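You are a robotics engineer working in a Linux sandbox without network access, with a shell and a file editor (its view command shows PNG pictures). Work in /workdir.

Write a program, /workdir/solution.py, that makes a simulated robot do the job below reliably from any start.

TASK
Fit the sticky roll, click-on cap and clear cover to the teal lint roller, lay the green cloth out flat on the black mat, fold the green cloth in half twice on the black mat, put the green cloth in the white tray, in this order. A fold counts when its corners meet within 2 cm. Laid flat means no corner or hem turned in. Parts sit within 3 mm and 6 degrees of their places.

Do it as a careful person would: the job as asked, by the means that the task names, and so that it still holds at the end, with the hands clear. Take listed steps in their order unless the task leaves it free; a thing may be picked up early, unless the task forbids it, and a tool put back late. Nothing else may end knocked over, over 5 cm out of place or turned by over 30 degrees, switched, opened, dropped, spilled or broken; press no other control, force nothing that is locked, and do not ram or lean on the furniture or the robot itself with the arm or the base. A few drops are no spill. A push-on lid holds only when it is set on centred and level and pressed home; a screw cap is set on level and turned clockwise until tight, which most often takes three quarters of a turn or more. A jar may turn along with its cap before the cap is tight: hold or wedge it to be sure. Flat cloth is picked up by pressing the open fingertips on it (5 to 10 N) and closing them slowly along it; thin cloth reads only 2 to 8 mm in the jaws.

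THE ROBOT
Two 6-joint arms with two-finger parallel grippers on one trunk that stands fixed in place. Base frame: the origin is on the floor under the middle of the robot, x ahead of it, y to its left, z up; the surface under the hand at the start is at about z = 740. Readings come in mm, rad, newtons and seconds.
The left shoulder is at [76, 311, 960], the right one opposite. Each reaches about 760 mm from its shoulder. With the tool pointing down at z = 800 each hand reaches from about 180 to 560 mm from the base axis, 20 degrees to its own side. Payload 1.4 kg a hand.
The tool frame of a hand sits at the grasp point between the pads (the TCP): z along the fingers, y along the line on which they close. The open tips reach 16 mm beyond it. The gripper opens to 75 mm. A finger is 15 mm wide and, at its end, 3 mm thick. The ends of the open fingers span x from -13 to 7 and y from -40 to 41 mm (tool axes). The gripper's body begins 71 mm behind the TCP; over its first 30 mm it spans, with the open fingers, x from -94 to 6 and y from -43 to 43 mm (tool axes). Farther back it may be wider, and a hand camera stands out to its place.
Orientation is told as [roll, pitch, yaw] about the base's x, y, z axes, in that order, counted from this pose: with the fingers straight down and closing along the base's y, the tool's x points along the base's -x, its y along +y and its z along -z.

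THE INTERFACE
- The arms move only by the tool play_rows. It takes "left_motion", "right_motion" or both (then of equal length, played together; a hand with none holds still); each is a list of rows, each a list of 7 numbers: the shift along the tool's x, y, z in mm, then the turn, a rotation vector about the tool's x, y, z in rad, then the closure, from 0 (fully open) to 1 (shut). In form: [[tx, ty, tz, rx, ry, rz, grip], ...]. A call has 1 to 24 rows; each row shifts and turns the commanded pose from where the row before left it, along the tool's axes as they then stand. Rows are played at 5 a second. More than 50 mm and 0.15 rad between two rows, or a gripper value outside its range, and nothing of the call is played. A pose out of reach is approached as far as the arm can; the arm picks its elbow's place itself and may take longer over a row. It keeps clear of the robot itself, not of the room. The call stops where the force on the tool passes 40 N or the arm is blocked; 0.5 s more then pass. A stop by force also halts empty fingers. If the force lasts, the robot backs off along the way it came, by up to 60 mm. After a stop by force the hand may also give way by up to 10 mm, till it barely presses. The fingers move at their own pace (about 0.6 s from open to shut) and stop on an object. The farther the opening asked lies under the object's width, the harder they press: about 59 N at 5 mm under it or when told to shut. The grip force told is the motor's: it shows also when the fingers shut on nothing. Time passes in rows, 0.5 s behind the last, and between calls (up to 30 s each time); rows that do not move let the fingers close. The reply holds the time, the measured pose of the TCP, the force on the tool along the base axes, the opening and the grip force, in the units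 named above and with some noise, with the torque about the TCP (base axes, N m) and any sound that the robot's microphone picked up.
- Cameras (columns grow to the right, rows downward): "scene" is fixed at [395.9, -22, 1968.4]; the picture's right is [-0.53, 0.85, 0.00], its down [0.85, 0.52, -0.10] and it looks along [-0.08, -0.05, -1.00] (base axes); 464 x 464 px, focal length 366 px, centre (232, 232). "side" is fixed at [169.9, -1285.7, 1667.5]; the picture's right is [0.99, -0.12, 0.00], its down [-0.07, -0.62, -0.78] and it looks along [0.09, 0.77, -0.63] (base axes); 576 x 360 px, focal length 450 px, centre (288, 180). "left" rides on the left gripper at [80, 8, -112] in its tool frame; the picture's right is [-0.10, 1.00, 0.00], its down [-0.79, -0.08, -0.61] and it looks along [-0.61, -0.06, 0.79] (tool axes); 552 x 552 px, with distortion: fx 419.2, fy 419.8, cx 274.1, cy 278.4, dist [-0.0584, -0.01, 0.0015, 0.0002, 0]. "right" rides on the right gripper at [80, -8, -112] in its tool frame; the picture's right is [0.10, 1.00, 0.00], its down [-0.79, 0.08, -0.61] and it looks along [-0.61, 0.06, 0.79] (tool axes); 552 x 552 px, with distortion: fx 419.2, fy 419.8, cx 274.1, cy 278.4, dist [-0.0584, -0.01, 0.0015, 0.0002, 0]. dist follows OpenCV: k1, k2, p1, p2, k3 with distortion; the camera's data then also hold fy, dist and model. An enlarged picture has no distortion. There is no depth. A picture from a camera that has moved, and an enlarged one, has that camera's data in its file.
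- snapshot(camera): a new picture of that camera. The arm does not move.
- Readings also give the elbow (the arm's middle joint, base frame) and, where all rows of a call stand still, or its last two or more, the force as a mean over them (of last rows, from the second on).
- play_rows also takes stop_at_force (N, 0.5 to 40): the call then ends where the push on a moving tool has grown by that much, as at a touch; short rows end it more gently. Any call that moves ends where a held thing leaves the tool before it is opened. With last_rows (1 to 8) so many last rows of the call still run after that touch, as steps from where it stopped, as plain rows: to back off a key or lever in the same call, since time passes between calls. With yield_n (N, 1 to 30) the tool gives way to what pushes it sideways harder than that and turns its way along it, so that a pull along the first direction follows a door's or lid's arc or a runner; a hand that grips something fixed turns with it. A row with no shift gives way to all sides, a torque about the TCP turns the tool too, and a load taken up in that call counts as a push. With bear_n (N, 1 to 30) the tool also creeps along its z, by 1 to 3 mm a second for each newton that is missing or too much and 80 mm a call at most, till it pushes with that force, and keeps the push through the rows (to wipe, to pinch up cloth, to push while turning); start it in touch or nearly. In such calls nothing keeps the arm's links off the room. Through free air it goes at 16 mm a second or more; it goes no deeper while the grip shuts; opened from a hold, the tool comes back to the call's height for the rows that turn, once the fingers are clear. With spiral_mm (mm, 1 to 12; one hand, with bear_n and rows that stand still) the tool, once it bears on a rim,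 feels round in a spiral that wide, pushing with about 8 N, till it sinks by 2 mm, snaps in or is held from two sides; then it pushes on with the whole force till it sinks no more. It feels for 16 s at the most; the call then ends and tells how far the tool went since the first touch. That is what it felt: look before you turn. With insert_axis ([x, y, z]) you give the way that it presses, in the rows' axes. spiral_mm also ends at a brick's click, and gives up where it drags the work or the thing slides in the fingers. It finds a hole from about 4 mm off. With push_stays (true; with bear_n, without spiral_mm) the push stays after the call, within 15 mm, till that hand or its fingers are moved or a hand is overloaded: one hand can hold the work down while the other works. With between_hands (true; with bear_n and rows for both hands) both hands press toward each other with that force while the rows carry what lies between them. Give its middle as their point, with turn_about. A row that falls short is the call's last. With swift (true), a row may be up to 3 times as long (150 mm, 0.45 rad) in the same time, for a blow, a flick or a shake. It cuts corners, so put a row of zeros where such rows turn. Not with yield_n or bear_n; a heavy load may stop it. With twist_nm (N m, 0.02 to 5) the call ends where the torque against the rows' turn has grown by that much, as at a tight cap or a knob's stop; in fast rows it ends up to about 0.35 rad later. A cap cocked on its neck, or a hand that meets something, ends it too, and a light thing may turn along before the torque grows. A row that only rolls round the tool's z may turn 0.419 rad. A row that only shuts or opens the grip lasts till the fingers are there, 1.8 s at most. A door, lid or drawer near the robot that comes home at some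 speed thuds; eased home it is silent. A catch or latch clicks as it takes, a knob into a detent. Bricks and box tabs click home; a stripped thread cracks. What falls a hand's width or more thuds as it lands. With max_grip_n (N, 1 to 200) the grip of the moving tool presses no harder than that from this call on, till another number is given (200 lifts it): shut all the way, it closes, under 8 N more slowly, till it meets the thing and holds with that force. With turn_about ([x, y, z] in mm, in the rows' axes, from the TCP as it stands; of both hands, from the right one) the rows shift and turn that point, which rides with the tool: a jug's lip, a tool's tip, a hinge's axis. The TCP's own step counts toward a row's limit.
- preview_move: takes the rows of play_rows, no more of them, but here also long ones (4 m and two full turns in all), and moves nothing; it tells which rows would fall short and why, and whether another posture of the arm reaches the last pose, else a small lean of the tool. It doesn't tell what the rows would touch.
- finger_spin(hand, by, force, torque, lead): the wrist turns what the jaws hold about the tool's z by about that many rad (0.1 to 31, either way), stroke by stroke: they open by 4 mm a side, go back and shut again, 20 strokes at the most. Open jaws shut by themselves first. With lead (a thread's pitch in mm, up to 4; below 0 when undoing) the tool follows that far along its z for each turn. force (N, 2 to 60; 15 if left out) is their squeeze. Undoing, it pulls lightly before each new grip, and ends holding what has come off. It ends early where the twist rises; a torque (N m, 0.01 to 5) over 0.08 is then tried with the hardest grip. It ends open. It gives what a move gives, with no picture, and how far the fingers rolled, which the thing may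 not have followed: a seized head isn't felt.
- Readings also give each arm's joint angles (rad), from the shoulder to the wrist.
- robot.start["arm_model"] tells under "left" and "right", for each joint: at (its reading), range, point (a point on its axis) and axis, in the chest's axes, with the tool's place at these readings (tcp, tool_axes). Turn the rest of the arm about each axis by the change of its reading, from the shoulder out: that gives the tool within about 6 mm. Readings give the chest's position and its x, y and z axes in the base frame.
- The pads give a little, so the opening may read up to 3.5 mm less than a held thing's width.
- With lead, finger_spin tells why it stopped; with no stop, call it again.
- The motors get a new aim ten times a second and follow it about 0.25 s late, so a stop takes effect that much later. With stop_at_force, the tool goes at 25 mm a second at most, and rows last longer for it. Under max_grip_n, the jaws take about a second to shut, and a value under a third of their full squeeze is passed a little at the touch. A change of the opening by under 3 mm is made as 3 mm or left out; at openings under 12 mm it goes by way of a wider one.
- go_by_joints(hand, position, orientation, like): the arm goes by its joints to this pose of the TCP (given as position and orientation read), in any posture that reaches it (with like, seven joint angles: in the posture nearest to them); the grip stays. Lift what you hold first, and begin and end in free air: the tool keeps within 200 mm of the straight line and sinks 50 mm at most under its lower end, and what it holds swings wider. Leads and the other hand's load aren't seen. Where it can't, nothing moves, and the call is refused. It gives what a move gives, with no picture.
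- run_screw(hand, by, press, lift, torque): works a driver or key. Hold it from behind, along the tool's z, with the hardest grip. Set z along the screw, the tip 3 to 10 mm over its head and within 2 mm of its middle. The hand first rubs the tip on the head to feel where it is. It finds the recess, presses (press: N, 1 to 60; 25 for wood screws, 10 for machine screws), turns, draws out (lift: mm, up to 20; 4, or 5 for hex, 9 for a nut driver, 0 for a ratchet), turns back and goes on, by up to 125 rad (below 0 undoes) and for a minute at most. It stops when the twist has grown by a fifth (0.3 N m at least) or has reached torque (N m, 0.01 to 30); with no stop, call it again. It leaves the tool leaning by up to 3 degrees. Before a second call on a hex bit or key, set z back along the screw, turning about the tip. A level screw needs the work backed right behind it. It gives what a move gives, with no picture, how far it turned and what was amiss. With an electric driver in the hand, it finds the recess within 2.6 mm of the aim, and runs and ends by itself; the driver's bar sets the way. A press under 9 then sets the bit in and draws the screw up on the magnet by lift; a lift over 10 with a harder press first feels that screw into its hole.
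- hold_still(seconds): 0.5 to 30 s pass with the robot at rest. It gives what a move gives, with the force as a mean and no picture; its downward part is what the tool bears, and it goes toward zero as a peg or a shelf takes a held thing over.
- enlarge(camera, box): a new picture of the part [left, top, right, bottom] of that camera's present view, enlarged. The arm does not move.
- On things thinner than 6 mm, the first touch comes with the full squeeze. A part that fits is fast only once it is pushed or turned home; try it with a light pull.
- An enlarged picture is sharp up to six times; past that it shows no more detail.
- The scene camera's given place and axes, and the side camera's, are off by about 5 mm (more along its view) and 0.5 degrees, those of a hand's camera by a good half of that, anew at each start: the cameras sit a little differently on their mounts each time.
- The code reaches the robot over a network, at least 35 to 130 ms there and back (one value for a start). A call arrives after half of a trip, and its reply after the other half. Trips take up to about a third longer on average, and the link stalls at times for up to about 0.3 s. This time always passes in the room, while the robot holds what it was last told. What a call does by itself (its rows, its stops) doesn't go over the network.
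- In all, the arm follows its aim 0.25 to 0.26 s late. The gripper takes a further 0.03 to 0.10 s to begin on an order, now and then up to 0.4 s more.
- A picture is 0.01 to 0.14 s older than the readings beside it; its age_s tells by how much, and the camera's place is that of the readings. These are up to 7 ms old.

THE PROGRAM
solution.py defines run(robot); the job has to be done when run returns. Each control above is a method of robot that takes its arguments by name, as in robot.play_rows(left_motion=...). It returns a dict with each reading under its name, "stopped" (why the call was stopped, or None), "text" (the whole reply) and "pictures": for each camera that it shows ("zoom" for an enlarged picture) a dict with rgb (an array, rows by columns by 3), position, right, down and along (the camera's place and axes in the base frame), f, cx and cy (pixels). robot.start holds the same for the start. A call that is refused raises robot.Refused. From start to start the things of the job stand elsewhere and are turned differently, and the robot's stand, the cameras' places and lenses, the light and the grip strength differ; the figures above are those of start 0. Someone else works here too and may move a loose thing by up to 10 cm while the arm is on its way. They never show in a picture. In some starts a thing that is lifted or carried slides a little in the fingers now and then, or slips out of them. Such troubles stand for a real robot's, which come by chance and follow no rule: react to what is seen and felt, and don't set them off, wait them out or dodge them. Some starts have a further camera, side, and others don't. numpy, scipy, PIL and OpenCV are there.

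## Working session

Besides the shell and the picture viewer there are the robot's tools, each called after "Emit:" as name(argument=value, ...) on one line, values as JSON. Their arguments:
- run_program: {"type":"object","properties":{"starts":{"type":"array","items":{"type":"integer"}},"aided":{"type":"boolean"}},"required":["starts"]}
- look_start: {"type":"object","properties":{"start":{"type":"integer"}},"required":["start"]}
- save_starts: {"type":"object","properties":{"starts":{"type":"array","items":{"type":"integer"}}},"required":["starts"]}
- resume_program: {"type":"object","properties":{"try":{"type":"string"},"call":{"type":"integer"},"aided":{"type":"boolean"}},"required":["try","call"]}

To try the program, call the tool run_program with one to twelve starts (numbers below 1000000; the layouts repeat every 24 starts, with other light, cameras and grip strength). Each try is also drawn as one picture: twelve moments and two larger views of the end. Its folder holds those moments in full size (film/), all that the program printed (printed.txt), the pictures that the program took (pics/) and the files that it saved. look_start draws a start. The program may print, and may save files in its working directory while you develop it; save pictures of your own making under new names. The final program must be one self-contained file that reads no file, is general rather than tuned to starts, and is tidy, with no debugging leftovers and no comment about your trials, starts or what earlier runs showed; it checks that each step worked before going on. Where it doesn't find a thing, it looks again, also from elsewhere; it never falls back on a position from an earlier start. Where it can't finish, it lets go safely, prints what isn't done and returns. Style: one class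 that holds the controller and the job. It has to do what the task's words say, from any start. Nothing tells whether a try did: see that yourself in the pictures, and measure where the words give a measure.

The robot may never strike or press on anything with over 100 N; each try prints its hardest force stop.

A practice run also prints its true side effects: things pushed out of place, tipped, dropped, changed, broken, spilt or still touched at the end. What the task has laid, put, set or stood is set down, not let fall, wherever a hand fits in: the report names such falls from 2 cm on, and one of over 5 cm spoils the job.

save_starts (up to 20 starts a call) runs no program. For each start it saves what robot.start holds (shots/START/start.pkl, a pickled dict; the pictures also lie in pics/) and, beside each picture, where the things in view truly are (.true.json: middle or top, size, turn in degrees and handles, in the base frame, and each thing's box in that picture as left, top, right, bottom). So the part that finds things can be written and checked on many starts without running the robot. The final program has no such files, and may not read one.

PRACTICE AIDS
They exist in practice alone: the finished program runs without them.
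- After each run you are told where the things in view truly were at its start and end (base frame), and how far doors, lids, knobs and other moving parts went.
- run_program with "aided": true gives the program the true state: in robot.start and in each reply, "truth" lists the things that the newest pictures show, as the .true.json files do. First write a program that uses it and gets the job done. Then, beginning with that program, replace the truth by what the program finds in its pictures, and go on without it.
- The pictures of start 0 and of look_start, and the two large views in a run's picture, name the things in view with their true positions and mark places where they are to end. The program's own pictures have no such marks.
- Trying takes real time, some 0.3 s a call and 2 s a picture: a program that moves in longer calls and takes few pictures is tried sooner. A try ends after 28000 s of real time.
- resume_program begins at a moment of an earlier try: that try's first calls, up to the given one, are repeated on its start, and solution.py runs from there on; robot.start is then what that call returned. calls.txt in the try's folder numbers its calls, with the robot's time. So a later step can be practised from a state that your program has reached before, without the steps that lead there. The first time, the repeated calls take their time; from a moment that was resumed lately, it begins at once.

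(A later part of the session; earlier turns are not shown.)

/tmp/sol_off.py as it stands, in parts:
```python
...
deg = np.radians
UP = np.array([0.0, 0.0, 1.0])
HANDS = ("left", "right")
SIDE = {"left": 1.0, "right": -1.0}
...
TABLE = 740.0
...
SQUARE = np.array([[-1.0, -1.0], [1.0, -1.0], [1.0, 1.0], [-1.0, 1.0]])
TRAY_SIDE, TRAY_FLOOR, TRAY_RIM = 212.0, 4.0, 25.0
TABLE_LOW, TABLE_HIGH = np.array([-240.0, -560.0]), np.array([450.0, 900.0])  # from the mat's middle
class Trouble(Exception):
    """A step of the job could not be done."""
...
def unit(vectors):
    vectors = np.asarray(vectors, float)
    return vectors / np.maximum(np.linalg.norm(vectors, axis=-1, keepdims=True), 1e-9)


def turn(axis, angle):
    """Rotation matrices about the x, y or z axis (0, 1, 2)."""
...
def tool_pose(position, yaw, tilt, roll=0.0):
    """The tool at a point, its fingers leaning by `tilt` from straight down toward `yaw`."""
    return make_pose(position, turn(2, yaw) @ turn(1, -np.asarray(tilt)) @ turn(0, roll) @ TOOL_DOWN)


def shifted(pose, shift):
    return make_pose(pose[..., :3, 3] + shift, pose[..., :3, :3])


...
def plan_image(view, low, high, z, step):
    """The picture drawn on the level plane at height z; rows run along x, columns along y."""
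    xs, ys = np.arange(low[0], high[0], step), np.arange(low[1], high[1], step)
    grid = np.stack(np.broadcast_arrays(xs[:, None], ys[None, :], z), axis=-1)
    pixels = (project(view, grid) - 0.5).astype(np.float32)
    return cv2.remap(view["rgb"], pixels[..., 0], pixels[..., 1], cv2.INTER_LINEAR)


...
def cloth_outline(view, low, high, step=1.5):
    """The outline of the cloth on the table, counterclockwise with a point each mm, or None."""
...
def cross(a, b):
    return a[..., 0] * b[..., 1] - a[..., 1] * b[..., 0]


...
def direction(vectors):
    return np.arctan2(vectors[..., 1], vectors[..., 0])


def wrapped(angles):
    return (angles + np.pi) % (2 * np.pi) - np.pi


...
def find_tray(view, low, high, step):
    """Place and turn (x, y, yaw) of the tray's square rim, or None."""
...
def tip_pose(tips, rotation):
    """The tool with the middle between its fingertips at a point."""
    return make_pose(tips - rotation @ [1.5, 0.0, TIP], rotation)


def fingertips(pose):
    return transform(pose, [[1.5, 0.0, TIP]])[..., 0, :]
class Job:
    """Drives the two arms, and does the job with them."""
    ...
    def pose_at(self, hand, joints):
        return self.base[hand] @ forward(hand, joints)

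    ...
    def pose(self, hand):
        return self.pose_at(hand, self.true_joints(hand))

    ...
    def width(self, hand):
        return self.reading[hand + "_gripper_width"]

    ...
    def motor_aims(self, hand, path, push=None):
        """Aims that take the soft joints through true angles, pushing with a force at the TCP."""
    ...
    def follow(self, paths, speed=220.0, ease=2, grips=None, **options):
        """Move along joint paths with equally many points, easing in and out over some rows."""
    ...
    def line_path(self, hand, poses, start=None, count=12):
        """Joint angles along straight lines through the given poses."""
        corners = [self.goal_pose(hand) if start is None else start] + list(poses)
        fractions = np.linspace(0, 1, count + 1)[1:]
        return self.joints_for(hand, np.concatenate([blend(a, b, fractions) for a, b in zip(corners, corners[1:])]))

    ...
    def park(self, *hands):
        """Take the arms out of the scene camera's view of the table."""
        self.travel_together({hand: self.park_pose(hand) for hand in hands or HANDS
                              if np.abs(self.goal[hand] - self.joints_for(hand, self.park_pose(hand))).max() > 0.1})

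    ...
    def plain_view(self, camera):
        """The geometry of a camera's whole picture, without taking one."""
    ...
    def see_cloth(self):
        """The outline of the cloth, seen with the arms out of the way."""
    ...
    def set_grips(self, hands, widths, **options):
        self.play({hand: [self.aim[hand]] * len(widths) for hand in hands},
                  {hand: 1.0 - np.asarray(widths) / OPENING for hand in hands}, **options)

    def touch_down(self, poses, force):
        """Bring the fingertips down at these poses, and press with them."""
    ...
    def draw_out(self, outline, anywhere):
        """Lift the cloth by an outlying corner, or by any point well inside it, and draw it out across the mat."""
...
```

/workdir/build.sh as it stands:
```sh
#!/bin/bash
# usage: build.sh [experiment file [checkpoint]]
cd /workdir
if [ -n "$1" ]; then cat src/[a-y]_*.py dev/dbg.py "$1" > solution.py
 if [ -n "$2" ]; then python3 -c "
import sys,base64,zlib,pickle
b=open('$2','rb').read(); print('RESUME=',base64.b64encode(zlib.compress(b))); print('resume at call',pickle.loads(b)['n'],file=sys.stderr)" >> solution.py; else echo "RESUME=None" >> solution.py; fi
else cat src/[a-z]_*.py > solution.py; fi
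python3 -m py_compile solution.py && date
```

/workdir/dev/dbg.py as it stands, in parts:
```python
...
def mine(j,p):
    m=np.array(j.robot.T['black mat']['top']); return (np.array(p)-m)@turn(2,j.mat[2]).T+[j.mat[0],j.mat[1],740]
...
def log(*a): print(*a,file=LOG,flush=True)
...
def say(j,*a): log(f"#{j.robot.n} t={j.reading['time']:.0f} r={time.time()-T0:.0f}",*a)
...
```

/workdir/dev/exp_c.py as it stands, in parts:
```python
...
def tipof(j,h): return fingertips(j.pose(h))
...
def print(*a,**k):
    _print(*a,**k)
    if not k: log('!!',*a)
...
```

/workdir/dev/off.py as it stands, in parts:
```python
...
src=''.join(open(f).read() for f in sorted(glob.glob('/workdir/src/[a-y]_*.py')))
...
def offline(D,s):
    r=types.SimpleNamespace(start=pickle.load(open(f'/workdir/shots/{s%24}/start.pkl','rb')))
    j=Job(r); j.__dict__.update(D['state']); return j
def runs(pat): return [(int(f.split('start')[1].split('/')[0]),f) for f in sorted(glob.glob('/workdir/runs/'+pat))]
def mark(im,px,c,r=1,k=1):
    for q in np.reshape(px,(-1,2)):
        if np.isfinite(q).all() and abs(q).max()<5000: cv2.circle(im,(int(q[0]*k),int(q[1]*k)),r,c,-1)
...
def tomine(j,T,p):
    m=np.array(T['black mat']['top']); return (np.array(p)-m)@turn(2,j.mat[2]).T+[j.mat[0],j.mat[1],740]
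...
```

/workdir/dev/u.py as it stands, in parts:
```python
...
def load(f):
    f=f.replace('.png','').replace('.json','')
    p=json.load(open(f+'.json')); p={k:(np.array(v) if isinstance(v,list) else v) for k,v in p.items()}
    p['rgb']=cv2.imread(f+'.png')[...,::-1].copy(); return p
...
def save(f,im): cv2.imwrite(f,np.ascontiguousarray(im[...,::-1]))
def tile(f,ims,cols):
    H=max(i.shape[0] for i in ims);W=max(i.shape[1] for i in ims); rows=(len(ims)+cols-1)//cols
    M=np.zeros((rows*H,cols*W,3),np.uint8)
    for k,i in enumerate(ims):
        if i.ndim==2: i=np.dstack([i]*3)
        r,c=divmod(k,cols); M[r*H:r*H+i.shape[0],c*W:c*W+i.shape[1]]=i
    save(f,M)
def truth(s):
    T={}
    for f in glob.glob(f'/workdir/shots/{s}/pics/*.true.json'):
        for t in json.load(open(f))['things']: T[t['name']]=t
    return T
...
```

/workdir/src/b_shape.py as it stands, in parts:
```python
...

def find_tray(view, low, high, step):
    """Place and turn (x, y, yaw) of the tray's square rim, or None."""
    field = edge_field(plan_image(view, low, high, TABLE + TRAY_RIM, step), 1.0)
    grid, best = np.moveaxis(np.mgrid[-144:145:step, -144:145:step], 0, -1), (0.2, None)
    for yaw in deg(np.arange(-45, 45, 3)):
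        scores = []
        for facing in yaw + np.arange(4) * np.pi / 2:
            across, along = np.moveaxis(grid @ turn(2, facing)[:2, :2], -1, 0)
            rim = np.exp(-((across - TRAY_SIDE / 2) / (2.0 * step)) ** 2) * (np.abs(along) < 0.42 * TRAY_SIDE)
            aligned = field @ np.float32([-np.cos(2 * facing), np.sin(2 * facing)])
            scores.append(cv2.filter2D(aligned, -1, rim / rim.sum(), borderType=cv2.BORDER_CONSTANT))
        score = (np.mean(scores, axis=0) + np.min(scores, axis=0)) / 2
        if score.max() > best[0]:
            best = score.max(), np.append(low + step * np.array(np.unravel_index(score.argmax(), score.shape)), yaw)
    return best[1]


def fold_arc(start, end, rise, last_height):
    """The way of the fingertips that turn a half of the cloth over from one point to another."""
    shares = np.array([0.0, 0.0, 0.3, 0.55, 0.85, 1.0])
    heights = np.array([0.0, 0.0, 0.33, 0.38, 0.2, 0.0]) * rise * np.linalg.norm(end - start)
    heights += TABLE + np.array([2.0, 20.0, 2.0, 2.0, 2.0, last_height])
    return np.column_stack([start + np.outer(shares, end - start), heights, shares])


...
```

View /workdir/dev/t.png

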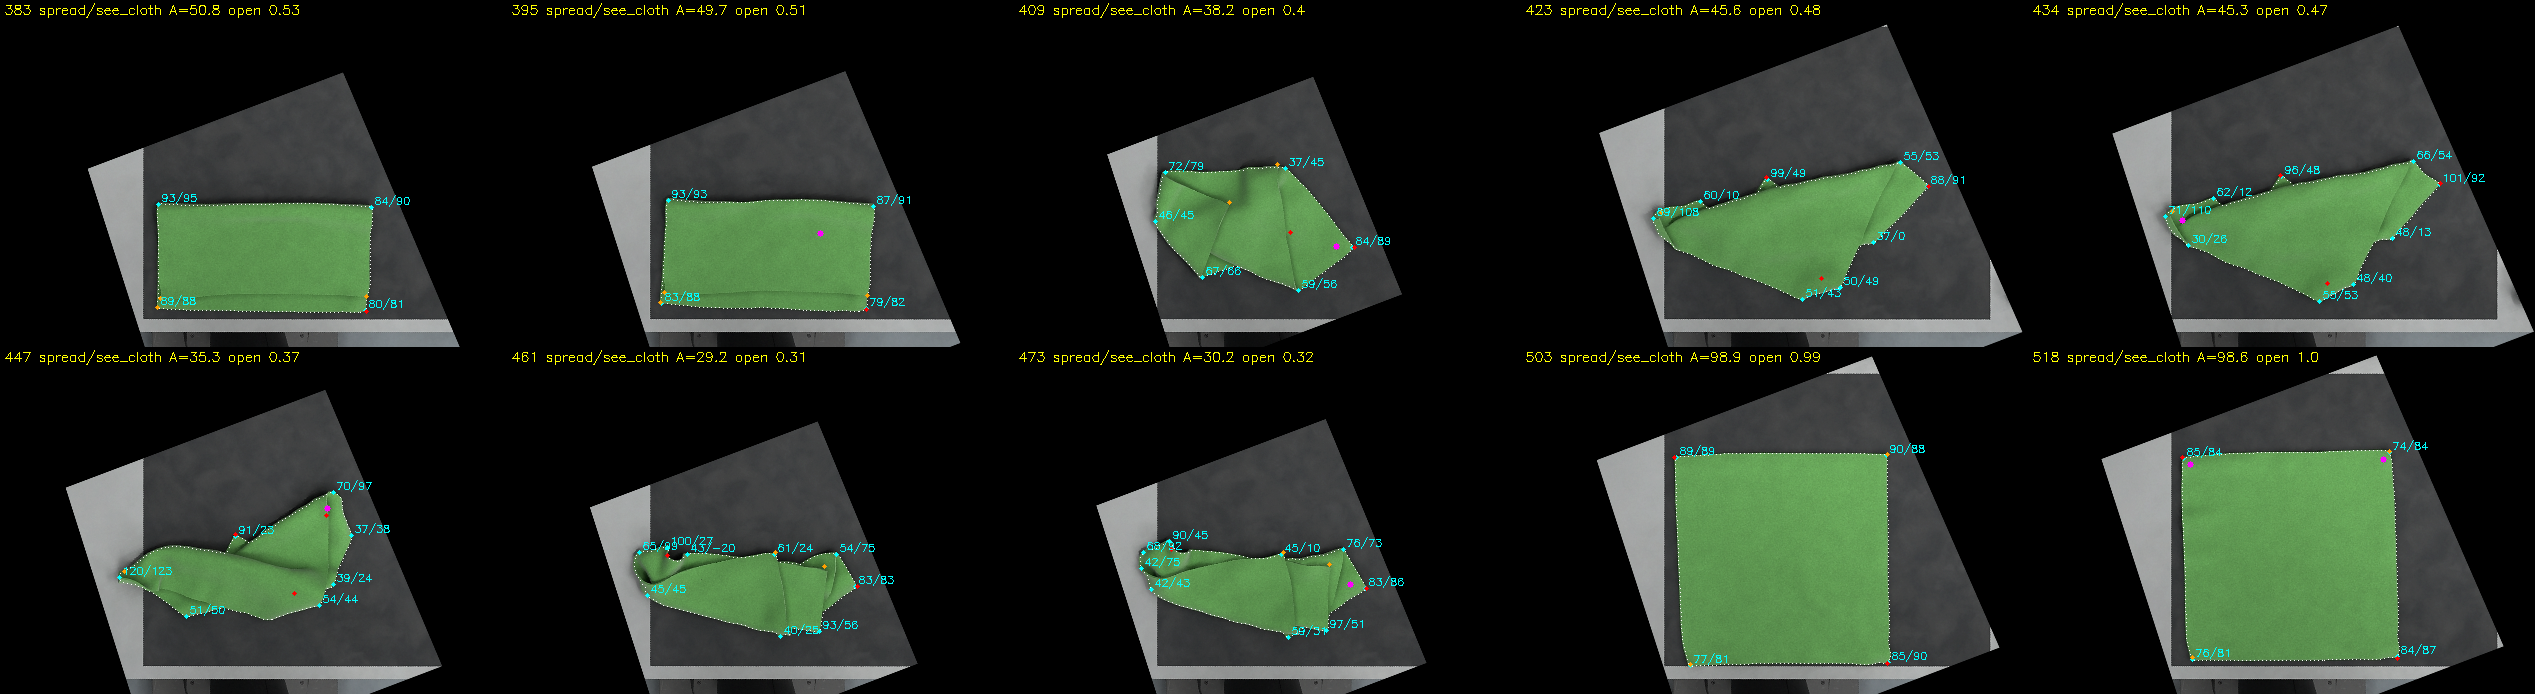

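```bash
cd /workdir && cat > dev/e2.py <<'EOF'
def true_sq(j):
    c=mine(j,j.robot.T['green cloth']['own_corners'])[:,:2]; return c[np.argsort((direction(c-c.mean(0))-np.pi/2)%(2*np.pi))]
def trial(j,h,p,inward,slope,force,opening=40,tilt=10):
    yaw=direction(inward)+SIDE[h]*np.pi/2 if abs(inward[1])>.7 else -SIDE[h]*np.pi/2
    if abs(yaw)>2: yaw=wrapped(yaw+np.pi)
    lean=Rotation.from_rotvec(np.cross(UP,np.append(-inward*slope,0))).as_matrix(); pose=tip_pose(np.append(p,742),lean@tool_pose(np.zeros(3),yaw,deg(tilt))[:3,:3])
    c0=true_sq(j); j.set_grips([h],[opening],max_grip_n=200); j.touch_down({h:pose},force); t0=tipof(j,h); s0=j.pose(h)[2,1]*np.sign(j.pose(h)[:2,1]@inward); f=j.force(h)[2]
    j.set_grips([h],[0.],max_grip_n=50); w=j.width(h); t1=tipof(j,h); s1=j.pose(h)[2,1]*np.sign(j.pose(h)[:2,1]@inward); c1=true_sq(j); top=j.robot.T['green cloth']['top_z']
    j.follow({h:j.line_path(h,[shifted(pose,14*UP)])},80.); w2=j.width(h)
    j.set_grips([h],[opening]); j.follow({h:j.line_path(h,[shifted(pose,45*UP)])},120.)
    return f"w {w} {w2} top {top:.0f} F {f:.0f} z {t0[2]:.1f} off {(t0[:2]-p)@inward:.1f} hand {(t1-t0)[:2]@inward:.0f} drag {((c1-c0)@inward).round().astype(int).tolist()} slope {s0:.3f} {s1:.3f}"
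@guarded
def run(j):
    j.obstacles.pop('cloth',None); k=0
    for h in HANDS:
        for inset,slope,force in itertools.product((14,28),(-.045,0,.045),(7,12)):
            c=true_sq(j); a,b=(c[0],c[3]) if h=='left' else (c[1],c[2]); inward=unit(b-a)[::-1]*[1,-1]*SIDE[h]
            p=a+unit(b-a)*(45+(k*5%12)*17)+inward*(inset-2); k+=1
            say(j,h,inset,slope,force,trial(j,h,p,inward,slope,force))
        j.park()
    j.see_cloth()
EOF
cat dev/tr_cl.py dev/e2.py > dev/exp_c.py; ./build.sh dev/exp_c.py runs/028_start1/ck_see248.pkl; python3 dev/dry.py 028_start1 248 | cut -c1-200 | head -5
```

```text
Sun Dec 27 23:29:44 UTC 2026
#257 t=455 r=0 left 14 -0.045 7 w 3 3 top 756 F -1 z 729.8 off -6.9 hand -0 drag [0, 0, 0, 0] slope -0.074 -0.074
#266 t=464 r=0 left 14 -0.045 12 w 3 3 top 756 F -1 z 716.2 off -6.3 hand 0 drag [0, 0, 0, 0] slope -0.074 -0.074
#275 t=474 r=0 left 14 0 7 w 3 3 top 756 F -1 z 718.2 off -1.6 hand 0 drag [0, 0, 0, 0] slope -0.018 -0.018
#284 t=483 r=0 left 14 0 12 w 3 3 top 756 F -1 z 719.6 off -12.0 hand 0 drag [0, 0, 0, 0] slope -0.045 -0.045
#293 t=492 r=0 left 14 0.045 7 w 3 3 top 756 F -1 z 721.3 off -2.4 hand -0 drag [0, 0, 0, 0] slope 0.025 0.025resume at call 248
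```

Emit:
resume_program(try="028_start1", call=248, aided=true)

```text
start 1: the program ran to its end; ended at 743 s after 223 calls; force stops 0; side effects: none; picture: runs/029_start1/film.png
truly, at the start (base frame, mm): teal lint roller middle [517.0, 256.0, 832.0], turned -90.0 degrees; sticky roll middle [554.0, 386.0, 790.0], turned -176.0 degrees; clear cover middle [763.0, 245.0, 800.0], turned -118.0 degrees; click-on cap middle [592.0, 293.0, 746.0], turned 97.0 degrees; green cloth middle [345.0, 325.0, 762.0], its own corners [[265.0, 375.0, 749.0], [332.0, 283.0, 741.0], [306.0, 234.0, 775.0], [436.0, 426.0, 742.0]], 23% lying open; black mat top [475.0, -55.0, 740.0], turned -90.0 degrees; cloth tray top [385.0, -435.0, 744.0], turned -90.0 degrees
truly, at the end (base frame, mm): teal lint roller middle [393.0, 582.0, 832.0], turned -44.0 degrees; sticky roll middle [393.0, 583.0, 864.0], turned -129.0 degrees; clear cover middle [394.0, 583.0, 874.0], turned -67.0 degrees; click-on cap middle [393.0, 582.0, 921.0], turned 143.0 degrees; green cloth middle [376.0, 14.0, 743.0], its own corners [[211.0, -118.0, 752.0], [494.0, -167.0, 742.0], [558.0, 141.0, 744.0], [247.0, 195.0, 742.0]], 97% lying open; black mat top [475.0, -55.0, 740.0], turned -90.0 degrees; cloth tray top [385.0, -435.0, 744.0], turned -90.0 degrees; white tray middle [385.0, -435.0, 752.0], turned -90.0 degrees
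```

```bash
cd /workdir; sed -E 's/^#[0-9]+ t=[0-9]+ r=[0-9]+ //' runs/029_start1/log.txt | cut -c1-200
```

```text
left 14 -0.045 7 w 3.1 3.1 top 757 F 9 z 741.0 off -0.4 hand 2 drag [-9, -14, -5, -4] slope -0.047 -0.036
left 14 -0.045 12 w 2.8 2.8 top 755 F 13 z 739.9 off 0.4 hand 7 drag [-8, -4, -8, -8] slope -0.036 -0.009
left 14 0 7 w 2.0 2.0 top 755 F 7 z 739.7 off 0.7 hand 5 drag [0, 0, -11, -7] slope 0.005 0.028
left 14 0 12 w 3.1 3.1 top 756 F 13 z 739.6 off 0.3 hand 8 drag [-10, -8, 0, -1] slope -0.002 0.042
left 14 0.045 7 w 3.1 3.1 top 757 F 7 z 739.0 off 0.2 hand 7 drag [-2, -1, -8, -10] slope 0.044 0.081
left 14 0.045 12 w 3.1 3.1 top 757 F 12 z 739.1 off 0.3 hand 8 drag [-7, -11, 0, -1] slope 0.042 0.080
left 28 -0.045 7 w 2.8 2.8 top 758 F 8 z 740.9 off 0.3 hand 3 drag [-12, -11, -9, -11] slope -0.043 -0.028
left 28 -0.045 12 w 3.1 3.1 top 762 F 13 z 739.4 off 0.2 hand 4 drag [-1, 1, -18, 0] slope -0.036 -0.018
left 28 0 7 w 2.0 1.7 top 755 F 7 z 740.5 off -2.0 hand 2 drag [-19, -20, -1, -6] slope -0.002 0.007
left 28 0 12 w 2.8 2.8 top 762 F 12 z 739.2 off 0.2 hand -1 drag [-1, 1, -12, -8] slope 0.001 0.003
left 28 0.045 7 w 1.7 1.7 top 755 F 10 z 741.2 off -1.1 hand -2 drag [-18, -21, -2, -3] slope 0.043 0.034
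left 28 0.045 12 w 3.1 3.1 top 758 F 14 z 740.1 off 0.1 hand -3 drag [-16, -12, -20, -22] slope 0.044 0.029
  #362 play_rows t=598.9: right hand out of reach, approached as far as the arm can: row 1 (row 1: the arm would meet the robot's body; short by 8.0 mm and 0.017 rad)
right 14 -0.045 7 w 0.6 0.6 top 754 F 2 z 743.1 off -0.8 hand -0 drag [-14, -16, 0, 0] slope -0.050 -0.047
right 14 -0.045 12 w 2.8 2.5 top 754 F 13 z 741.1 off -0.4 hand 6 drag [-8, -10, -10, -8] slope -0.041 -0.014
right 14 0 7 w 2.8 2.8 top 756 F 9 z 740.7 off -2.4 hand 7 drag [0, -1, -11, -16] slope 0.001 0.025
right 14 0 12 w 3.1 2.8 top 756 F 14 z 740.7 off -0.8 hand 11 drag [-11, -10, -3, 0] slope -0.005 0.031
right 14 0.045 7 w 2.5 2.5 top 756 F 7 z 740.2 off -1.3 hand 7 drag [0, -2, -11, -11] slope 0.046 0.075
  #408 play_rows t=661.5: right hand out of reach, approached as far as the arm can: row 1 (row 1: the arm would meet the robot's body; short by 8.0 mm and 0.017 rad)
right 14 0.045 12 w 2.2 2.2 top 774 F 2 z 741.4 off -0.1 hand 2 drag [-11, 0, -2, 0] slope 0.044 0.054
right 28 -0.045 7 w 2.0 1.7 top 753 F 9 z 742.0 off -1.6 hand 2 drag [-2, -5, -7, -7] slope -0.046 -0.037
right 28 -0.045 12 w 2.5 2.5 top 754 F 14 z 741.1 off -2.3 hand 5 drag [1, -1, -12, -15] slope -0.047 -0.032
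right 28 0 7 w 3.1 2.8 top 756 F 9 z 741.3 off -0.2 hand 2 drag [-10, -9, -1, 1] slope -0.002 0.004
right 28 0 12 w 2.5 2.5 top 758 F 13 z 740.6 off -2.7 hand 2 drag [-3, -6, -10, -13] slope -0.005 0.001
  #456 play_rows t=723.5: stopped in row 3 (right hand): the held thing left the tool; the commanded pose is now the measured one
right 28 0.045 7 w 0.0 0.0 top 754 F 12 z 742.5 off -1.2 hand -3 drag [0, 1, 0, 0] slope 0.043 0.031
right 28 0.045 12 w 3.1 3.1 top 757 F 15 z 741.3 off -2.4 hand -3 drag [-19, -21, -26, -21] slope 0.040 0.032
SEE A=92.4 sides [314, 266, 315, 327] stray 10.3 [[211, -118, 752], [494, -168, 742], [558, 140, 744], [247, 195, 742]] open 0.97 top 755
```

```bash
cd /workdir && cat > dev/x.py <<'EOF'
from off import *
D=pickle.load(open('runs/028_start1/data.pkl','rb'))
for n in (383,461,423):
    C=pickle.load(open(f'runs/028_start1/ck_see{n}.pkl','rb')); j=offline(C,1); j.reading=C['reading']
    v=[v for v in D['v'] if v['tag'].startswith(f'{n} ')][0]; o=cloth_outline(v,j.mat[:2]+TABLE_LOW,j.mat[:2]+TABLE_HIGH)
    def pin(paths,*a):
        for h,p in paths.items(): print(n,h,fingertips(j.pose_at(h,p[0])),np.degrees([direction(-j.pose_at(h,p[0])[:3,0]),np.arccos(-j.pose_at(h,p[0])[2,2])]),'true',p[0],'aim',j.motor_aims(h,p[:1],-7*UP)[0],'err',j.joint_error[h])
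        raise Trouble()
    j.pinch=pin
    try: j.draw_out(o,n==383)
    except Trouble: pass
print(j.robot.start['arm_model']['left']['joints'] if 'joints' in j.robot.start['arm_model']['left'] else str(j.robot.start['arm_model']['left'])[:900])
for s,f in runs('028*/data.pkl'):
    D=pickle.load(open(f,'rb')); j=offline(D,s)
    V=[v for v in D['v'] if 'see_tray' in v['tag']][-2:]; T=V[0]['truth']; tt=tomine(j,T,T['cloth tray']['top'])[:2]
    a=find_tray(V[0],np.array([170.,-900]),(760,100),4.); b=find_tray(V[1],a[:2]-130,a[:2]+130,2.); print(s,a[:2]-tt,b[:2]-tt,np.degrees([b[2],j.mat[2]]))
    p=plan_image(V[1],tt-140,tt+140,765,.7); mark(p,(140+SQUARE*106)/.7,(255,0,0),2); mark(p,((b[:2]-tt+140+SQUARE*106)/.7)[:,::-1],(0,0,255),2); save(f'/tmp/tray{s}.png',p[::-1,::-1])
tile('dev/t.png',[cv2.imread(f'/tmp/tray{s}.png')[...,::-1] for s in (1,5)],2)
EOF
python3 dev/x.py | cut -c1-700
```

```text
383 left [388.66  33.36 742.  ] [-39.05   4.  ] true [-0.69  0.89 -0.13  0.75 -0.01 -0.01] aim [-0.71  0.93 -0.12  0.69 -0.01 -0.03] err [ 0.   -0.    0.    0.04 -0.    0.01]
461 left [380.71 -96.01 742.  ] [-51.   8.] true [-0.9   1.2  -0.75  0.99 -0.01 -0.01] aim [-0.92  1.25 -0.74  0.93 -0.01 -0.03] err [ 0.   -0.    0.    0.04 -0.    0.01]
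423 right [ 454.02 -180.79  742.  ] [16.83  4.  ] true [ 0.29  0.93 -0.16  0.76  0.   -0.01] aim [ 0.28  0.96 -0.15  0.78  0.06 -0.1 ] err [ 0.01  0.01  0.   -0.04 -0.05  0.09]
{'at': [0.12531, 0.02304, 0.0, 1.72857, 1.38422, 1.57551, 0.12462], 'range': [[-2.58309, 3.01942], [-1.53589, 2.05949], [0.0, 0.0], [0.03491, 3.05433], [-1.53589, 1.53589], [0.03491, 3.10669], [-2.05949, 2.05949]], 'point': [[60.0, 300.0, -40.9], [79.8, 297.5, 0.0], [79.8, 297.5, 0.0], [85.9, 296.7, 263.9], [335.7, 265.3, 278.9], [375.3, 260.3, 205.1], [336.4, 265.4, 169.6]], 'axis': [[0.0, 0.0, -1.0], [0.1249, 0.9922, 0.0], [0.0, 0.0, 0.0], [0.1249, 0.9922, 0.0], [0.1249, 0.9922, 0.0], [0.9922, -0.1249, 0.0059], [-0.0064, -0.0039, 1.0]], 'slides': [False, False, False, False, False, False, False], 'tcp': [293.2, 265.9, 38.3], 'tool_axes': [[-1.0, 0.0006, -0.0064], [0.0005, 1.0, 0.0039], [0.
1 [ 5.33 11.56] [13.33 15.56] [ 0.   -0.03]
5 [8.25 0.43] [12.25 14.43] [ 0.   -0.22]
```

View /workdir/dev/t.png

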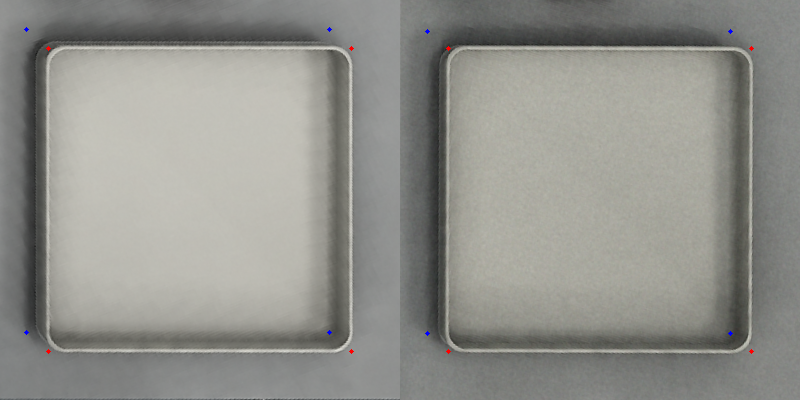

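```bash
cd /workdir && sed -n '383,393p;461,471p' runs/028_start1/calls.txt | tr '\n' ';'; python3 - <<'EOF'
p='/workdir/src/b_shape.py'; s=open(p).read()
a=s.index('def find_tray'); b=s.index('def fold_arc')
s=s[:a]+'''def find_tray(view, low, high, step=2.0):
    """Place and turn (x, y, yaw) of the tray's rim, a thin bright square, or None."""
    grey = np.log(plan_image(view, low, high, TABLE + TRAY_RIM, step).astype(np.float32).mean(axis=2) + 12.0)
    bright = np.tanh((cv2.GaussianBlur(grey, (0, 0), 1.0 / step) - cv2.medianBlur(grey, 5)) / 0.04)
    grid, best = np.moveaxis(np.mgrid[-144:145:step, -144:145:step], 0, -1), (0.12, None)
    for yaw in deg(np.arange(-44, 46, 2)):
        scores = []
        for facing in yaw + np.arange(4) * np.pi / 2:
            across, along = np.moveaxis(grid @ turn(2, facing)[:2, :2], -1, 0)
            rim = np.exp(-((across - TRAY_SIDE / 2) / 2.5) ** 2) * (np.abs(along) < 0.42 * TRAY_SIDE)
            scores.append(cv2.filter2D(bright, -1, np.float32(rim / rim.sum()), borderType=cv2.BORDER_CONSTANT))
        score = (np.mean(scores, axis=0) + np.min(scores, axis=0)) / 2
        if score.max() > best[0]:
            best = score.max(), np.append(low + step * np.array(np.unravel_index(score.argmax(), score.shape)), yaw)
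    return best[1]


'''+s[b:]
open(p,'w').write(s)
EOF
cat > dev/x.py <<'EOF'
from off import *
from u import truth
exec(src[src.index('def find_tray'):src.index('def fold_arc')].replace('return best[1]','return best'))
for s in range(0,24,1):
    st=pickle.load(open(f'/workdir/shots/{s}/start.pkl','rb')); j=Job(types.SimpleNamespace(start=st)); v=j.plain_view('scene'); T=truth(s); m=np.array(T['black mat']['top'][:2])
    t=time.time(); q,r=find_tray(v,np.array([170.,-800]),(700,-100)); print(s,'%.2f'%q,None if r is None else ((r[:2]-m-[-90,-380]).round().astype(int).tolist(),round(np.degrees(r[2]))),end=' | ')
print(time.time()-t)
for s,f in runs('028*/data.pkl'):
    D=pickle.load(open(f,'rb')); j=offline(D,s)
    V=[v for v in D['v'] if 'see_tray' in v['tag']][-2:]+[D['v'][-1]]; T=V[0]['truth']; tt=tomine(j,T,T['cloth tray']['top'])[:2]
    for v in V: q,a=find_tray(v,np.array([170.,-800]),(700,-100)); print(s,q,a is not None and a[:2]-tt, find_tray(v,np.array([170.,-200]),(900,500))[0])
EOF
python3 dev/x.py
```

```text
383 750.4 s enlarge;384 751.6 s play_rows;385 759.9 s play_rows;386 761.2 s play_rows;387 762.6 s play_rows;388 763.6 s play_rows;389 769.2 s play_rows;390 771.0 s play_rows;391 771.9 s go_by_joints;392 773.5 s play_rows;393 778.3 s play_rows;461 938.8 s enlarge;462 939.9 s play_rows;463 944.9 s play_rows;464 946.3 s play_rows;465 947.7 s play_rows;466 948.7 s play_rows;467 950.5 s play_rows;468 952.3 s play_rows;469 953.1 s go_by_joints;470 954.6 s play_rows;471 959.5 s play_rows;0 0.15 ([7, 5], 0) | 1 0.18 ([-1, -11], 0) | 2 0.19 ([-13, -13], 0) | 3 0.12 None | 4 0.14 ([-1, 3], 0) | 5 0.12 ([-21, 251], 0) | 6 0.12 None | 7 0.13 ([-33, -1], 0) | 8 0.17 ([-7, 3], 0) | 9 0.12 None | 10 0.12 None | 11 0.12 None | 12 0.18 ([-5, -7], 0) | 13 0.17 ([9, 3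], 0) | 14 0.18 ([-9, 5], 0) | 15 0.47 ([-5, 1], 0) | 16 0.13 ([-15, 1], 0) | 17 0.12 ([-9, 5], 0) | 18 0.15 ([-3, 1], 0) | 19 0.12 None | 20 0.12 None | 21 0.12 None | 22 0.39 ([-13, 13], 0) | 23 0.14 ([-11, -7], 0) | 6.509174823760986
1 0.22000019 [-0.67 -2.44] 0.12
1 0.35392383 [-0.67 -0.44] 0.12
1 0.56384265 [ 1.33 -0.44] 0.12
5 0.17582715 [-1.75 -1.57] 0.12
5 0.21944322 [0.25 0.43] 0.12
5 0.33236915 [0.25 0.43] 0.12
```

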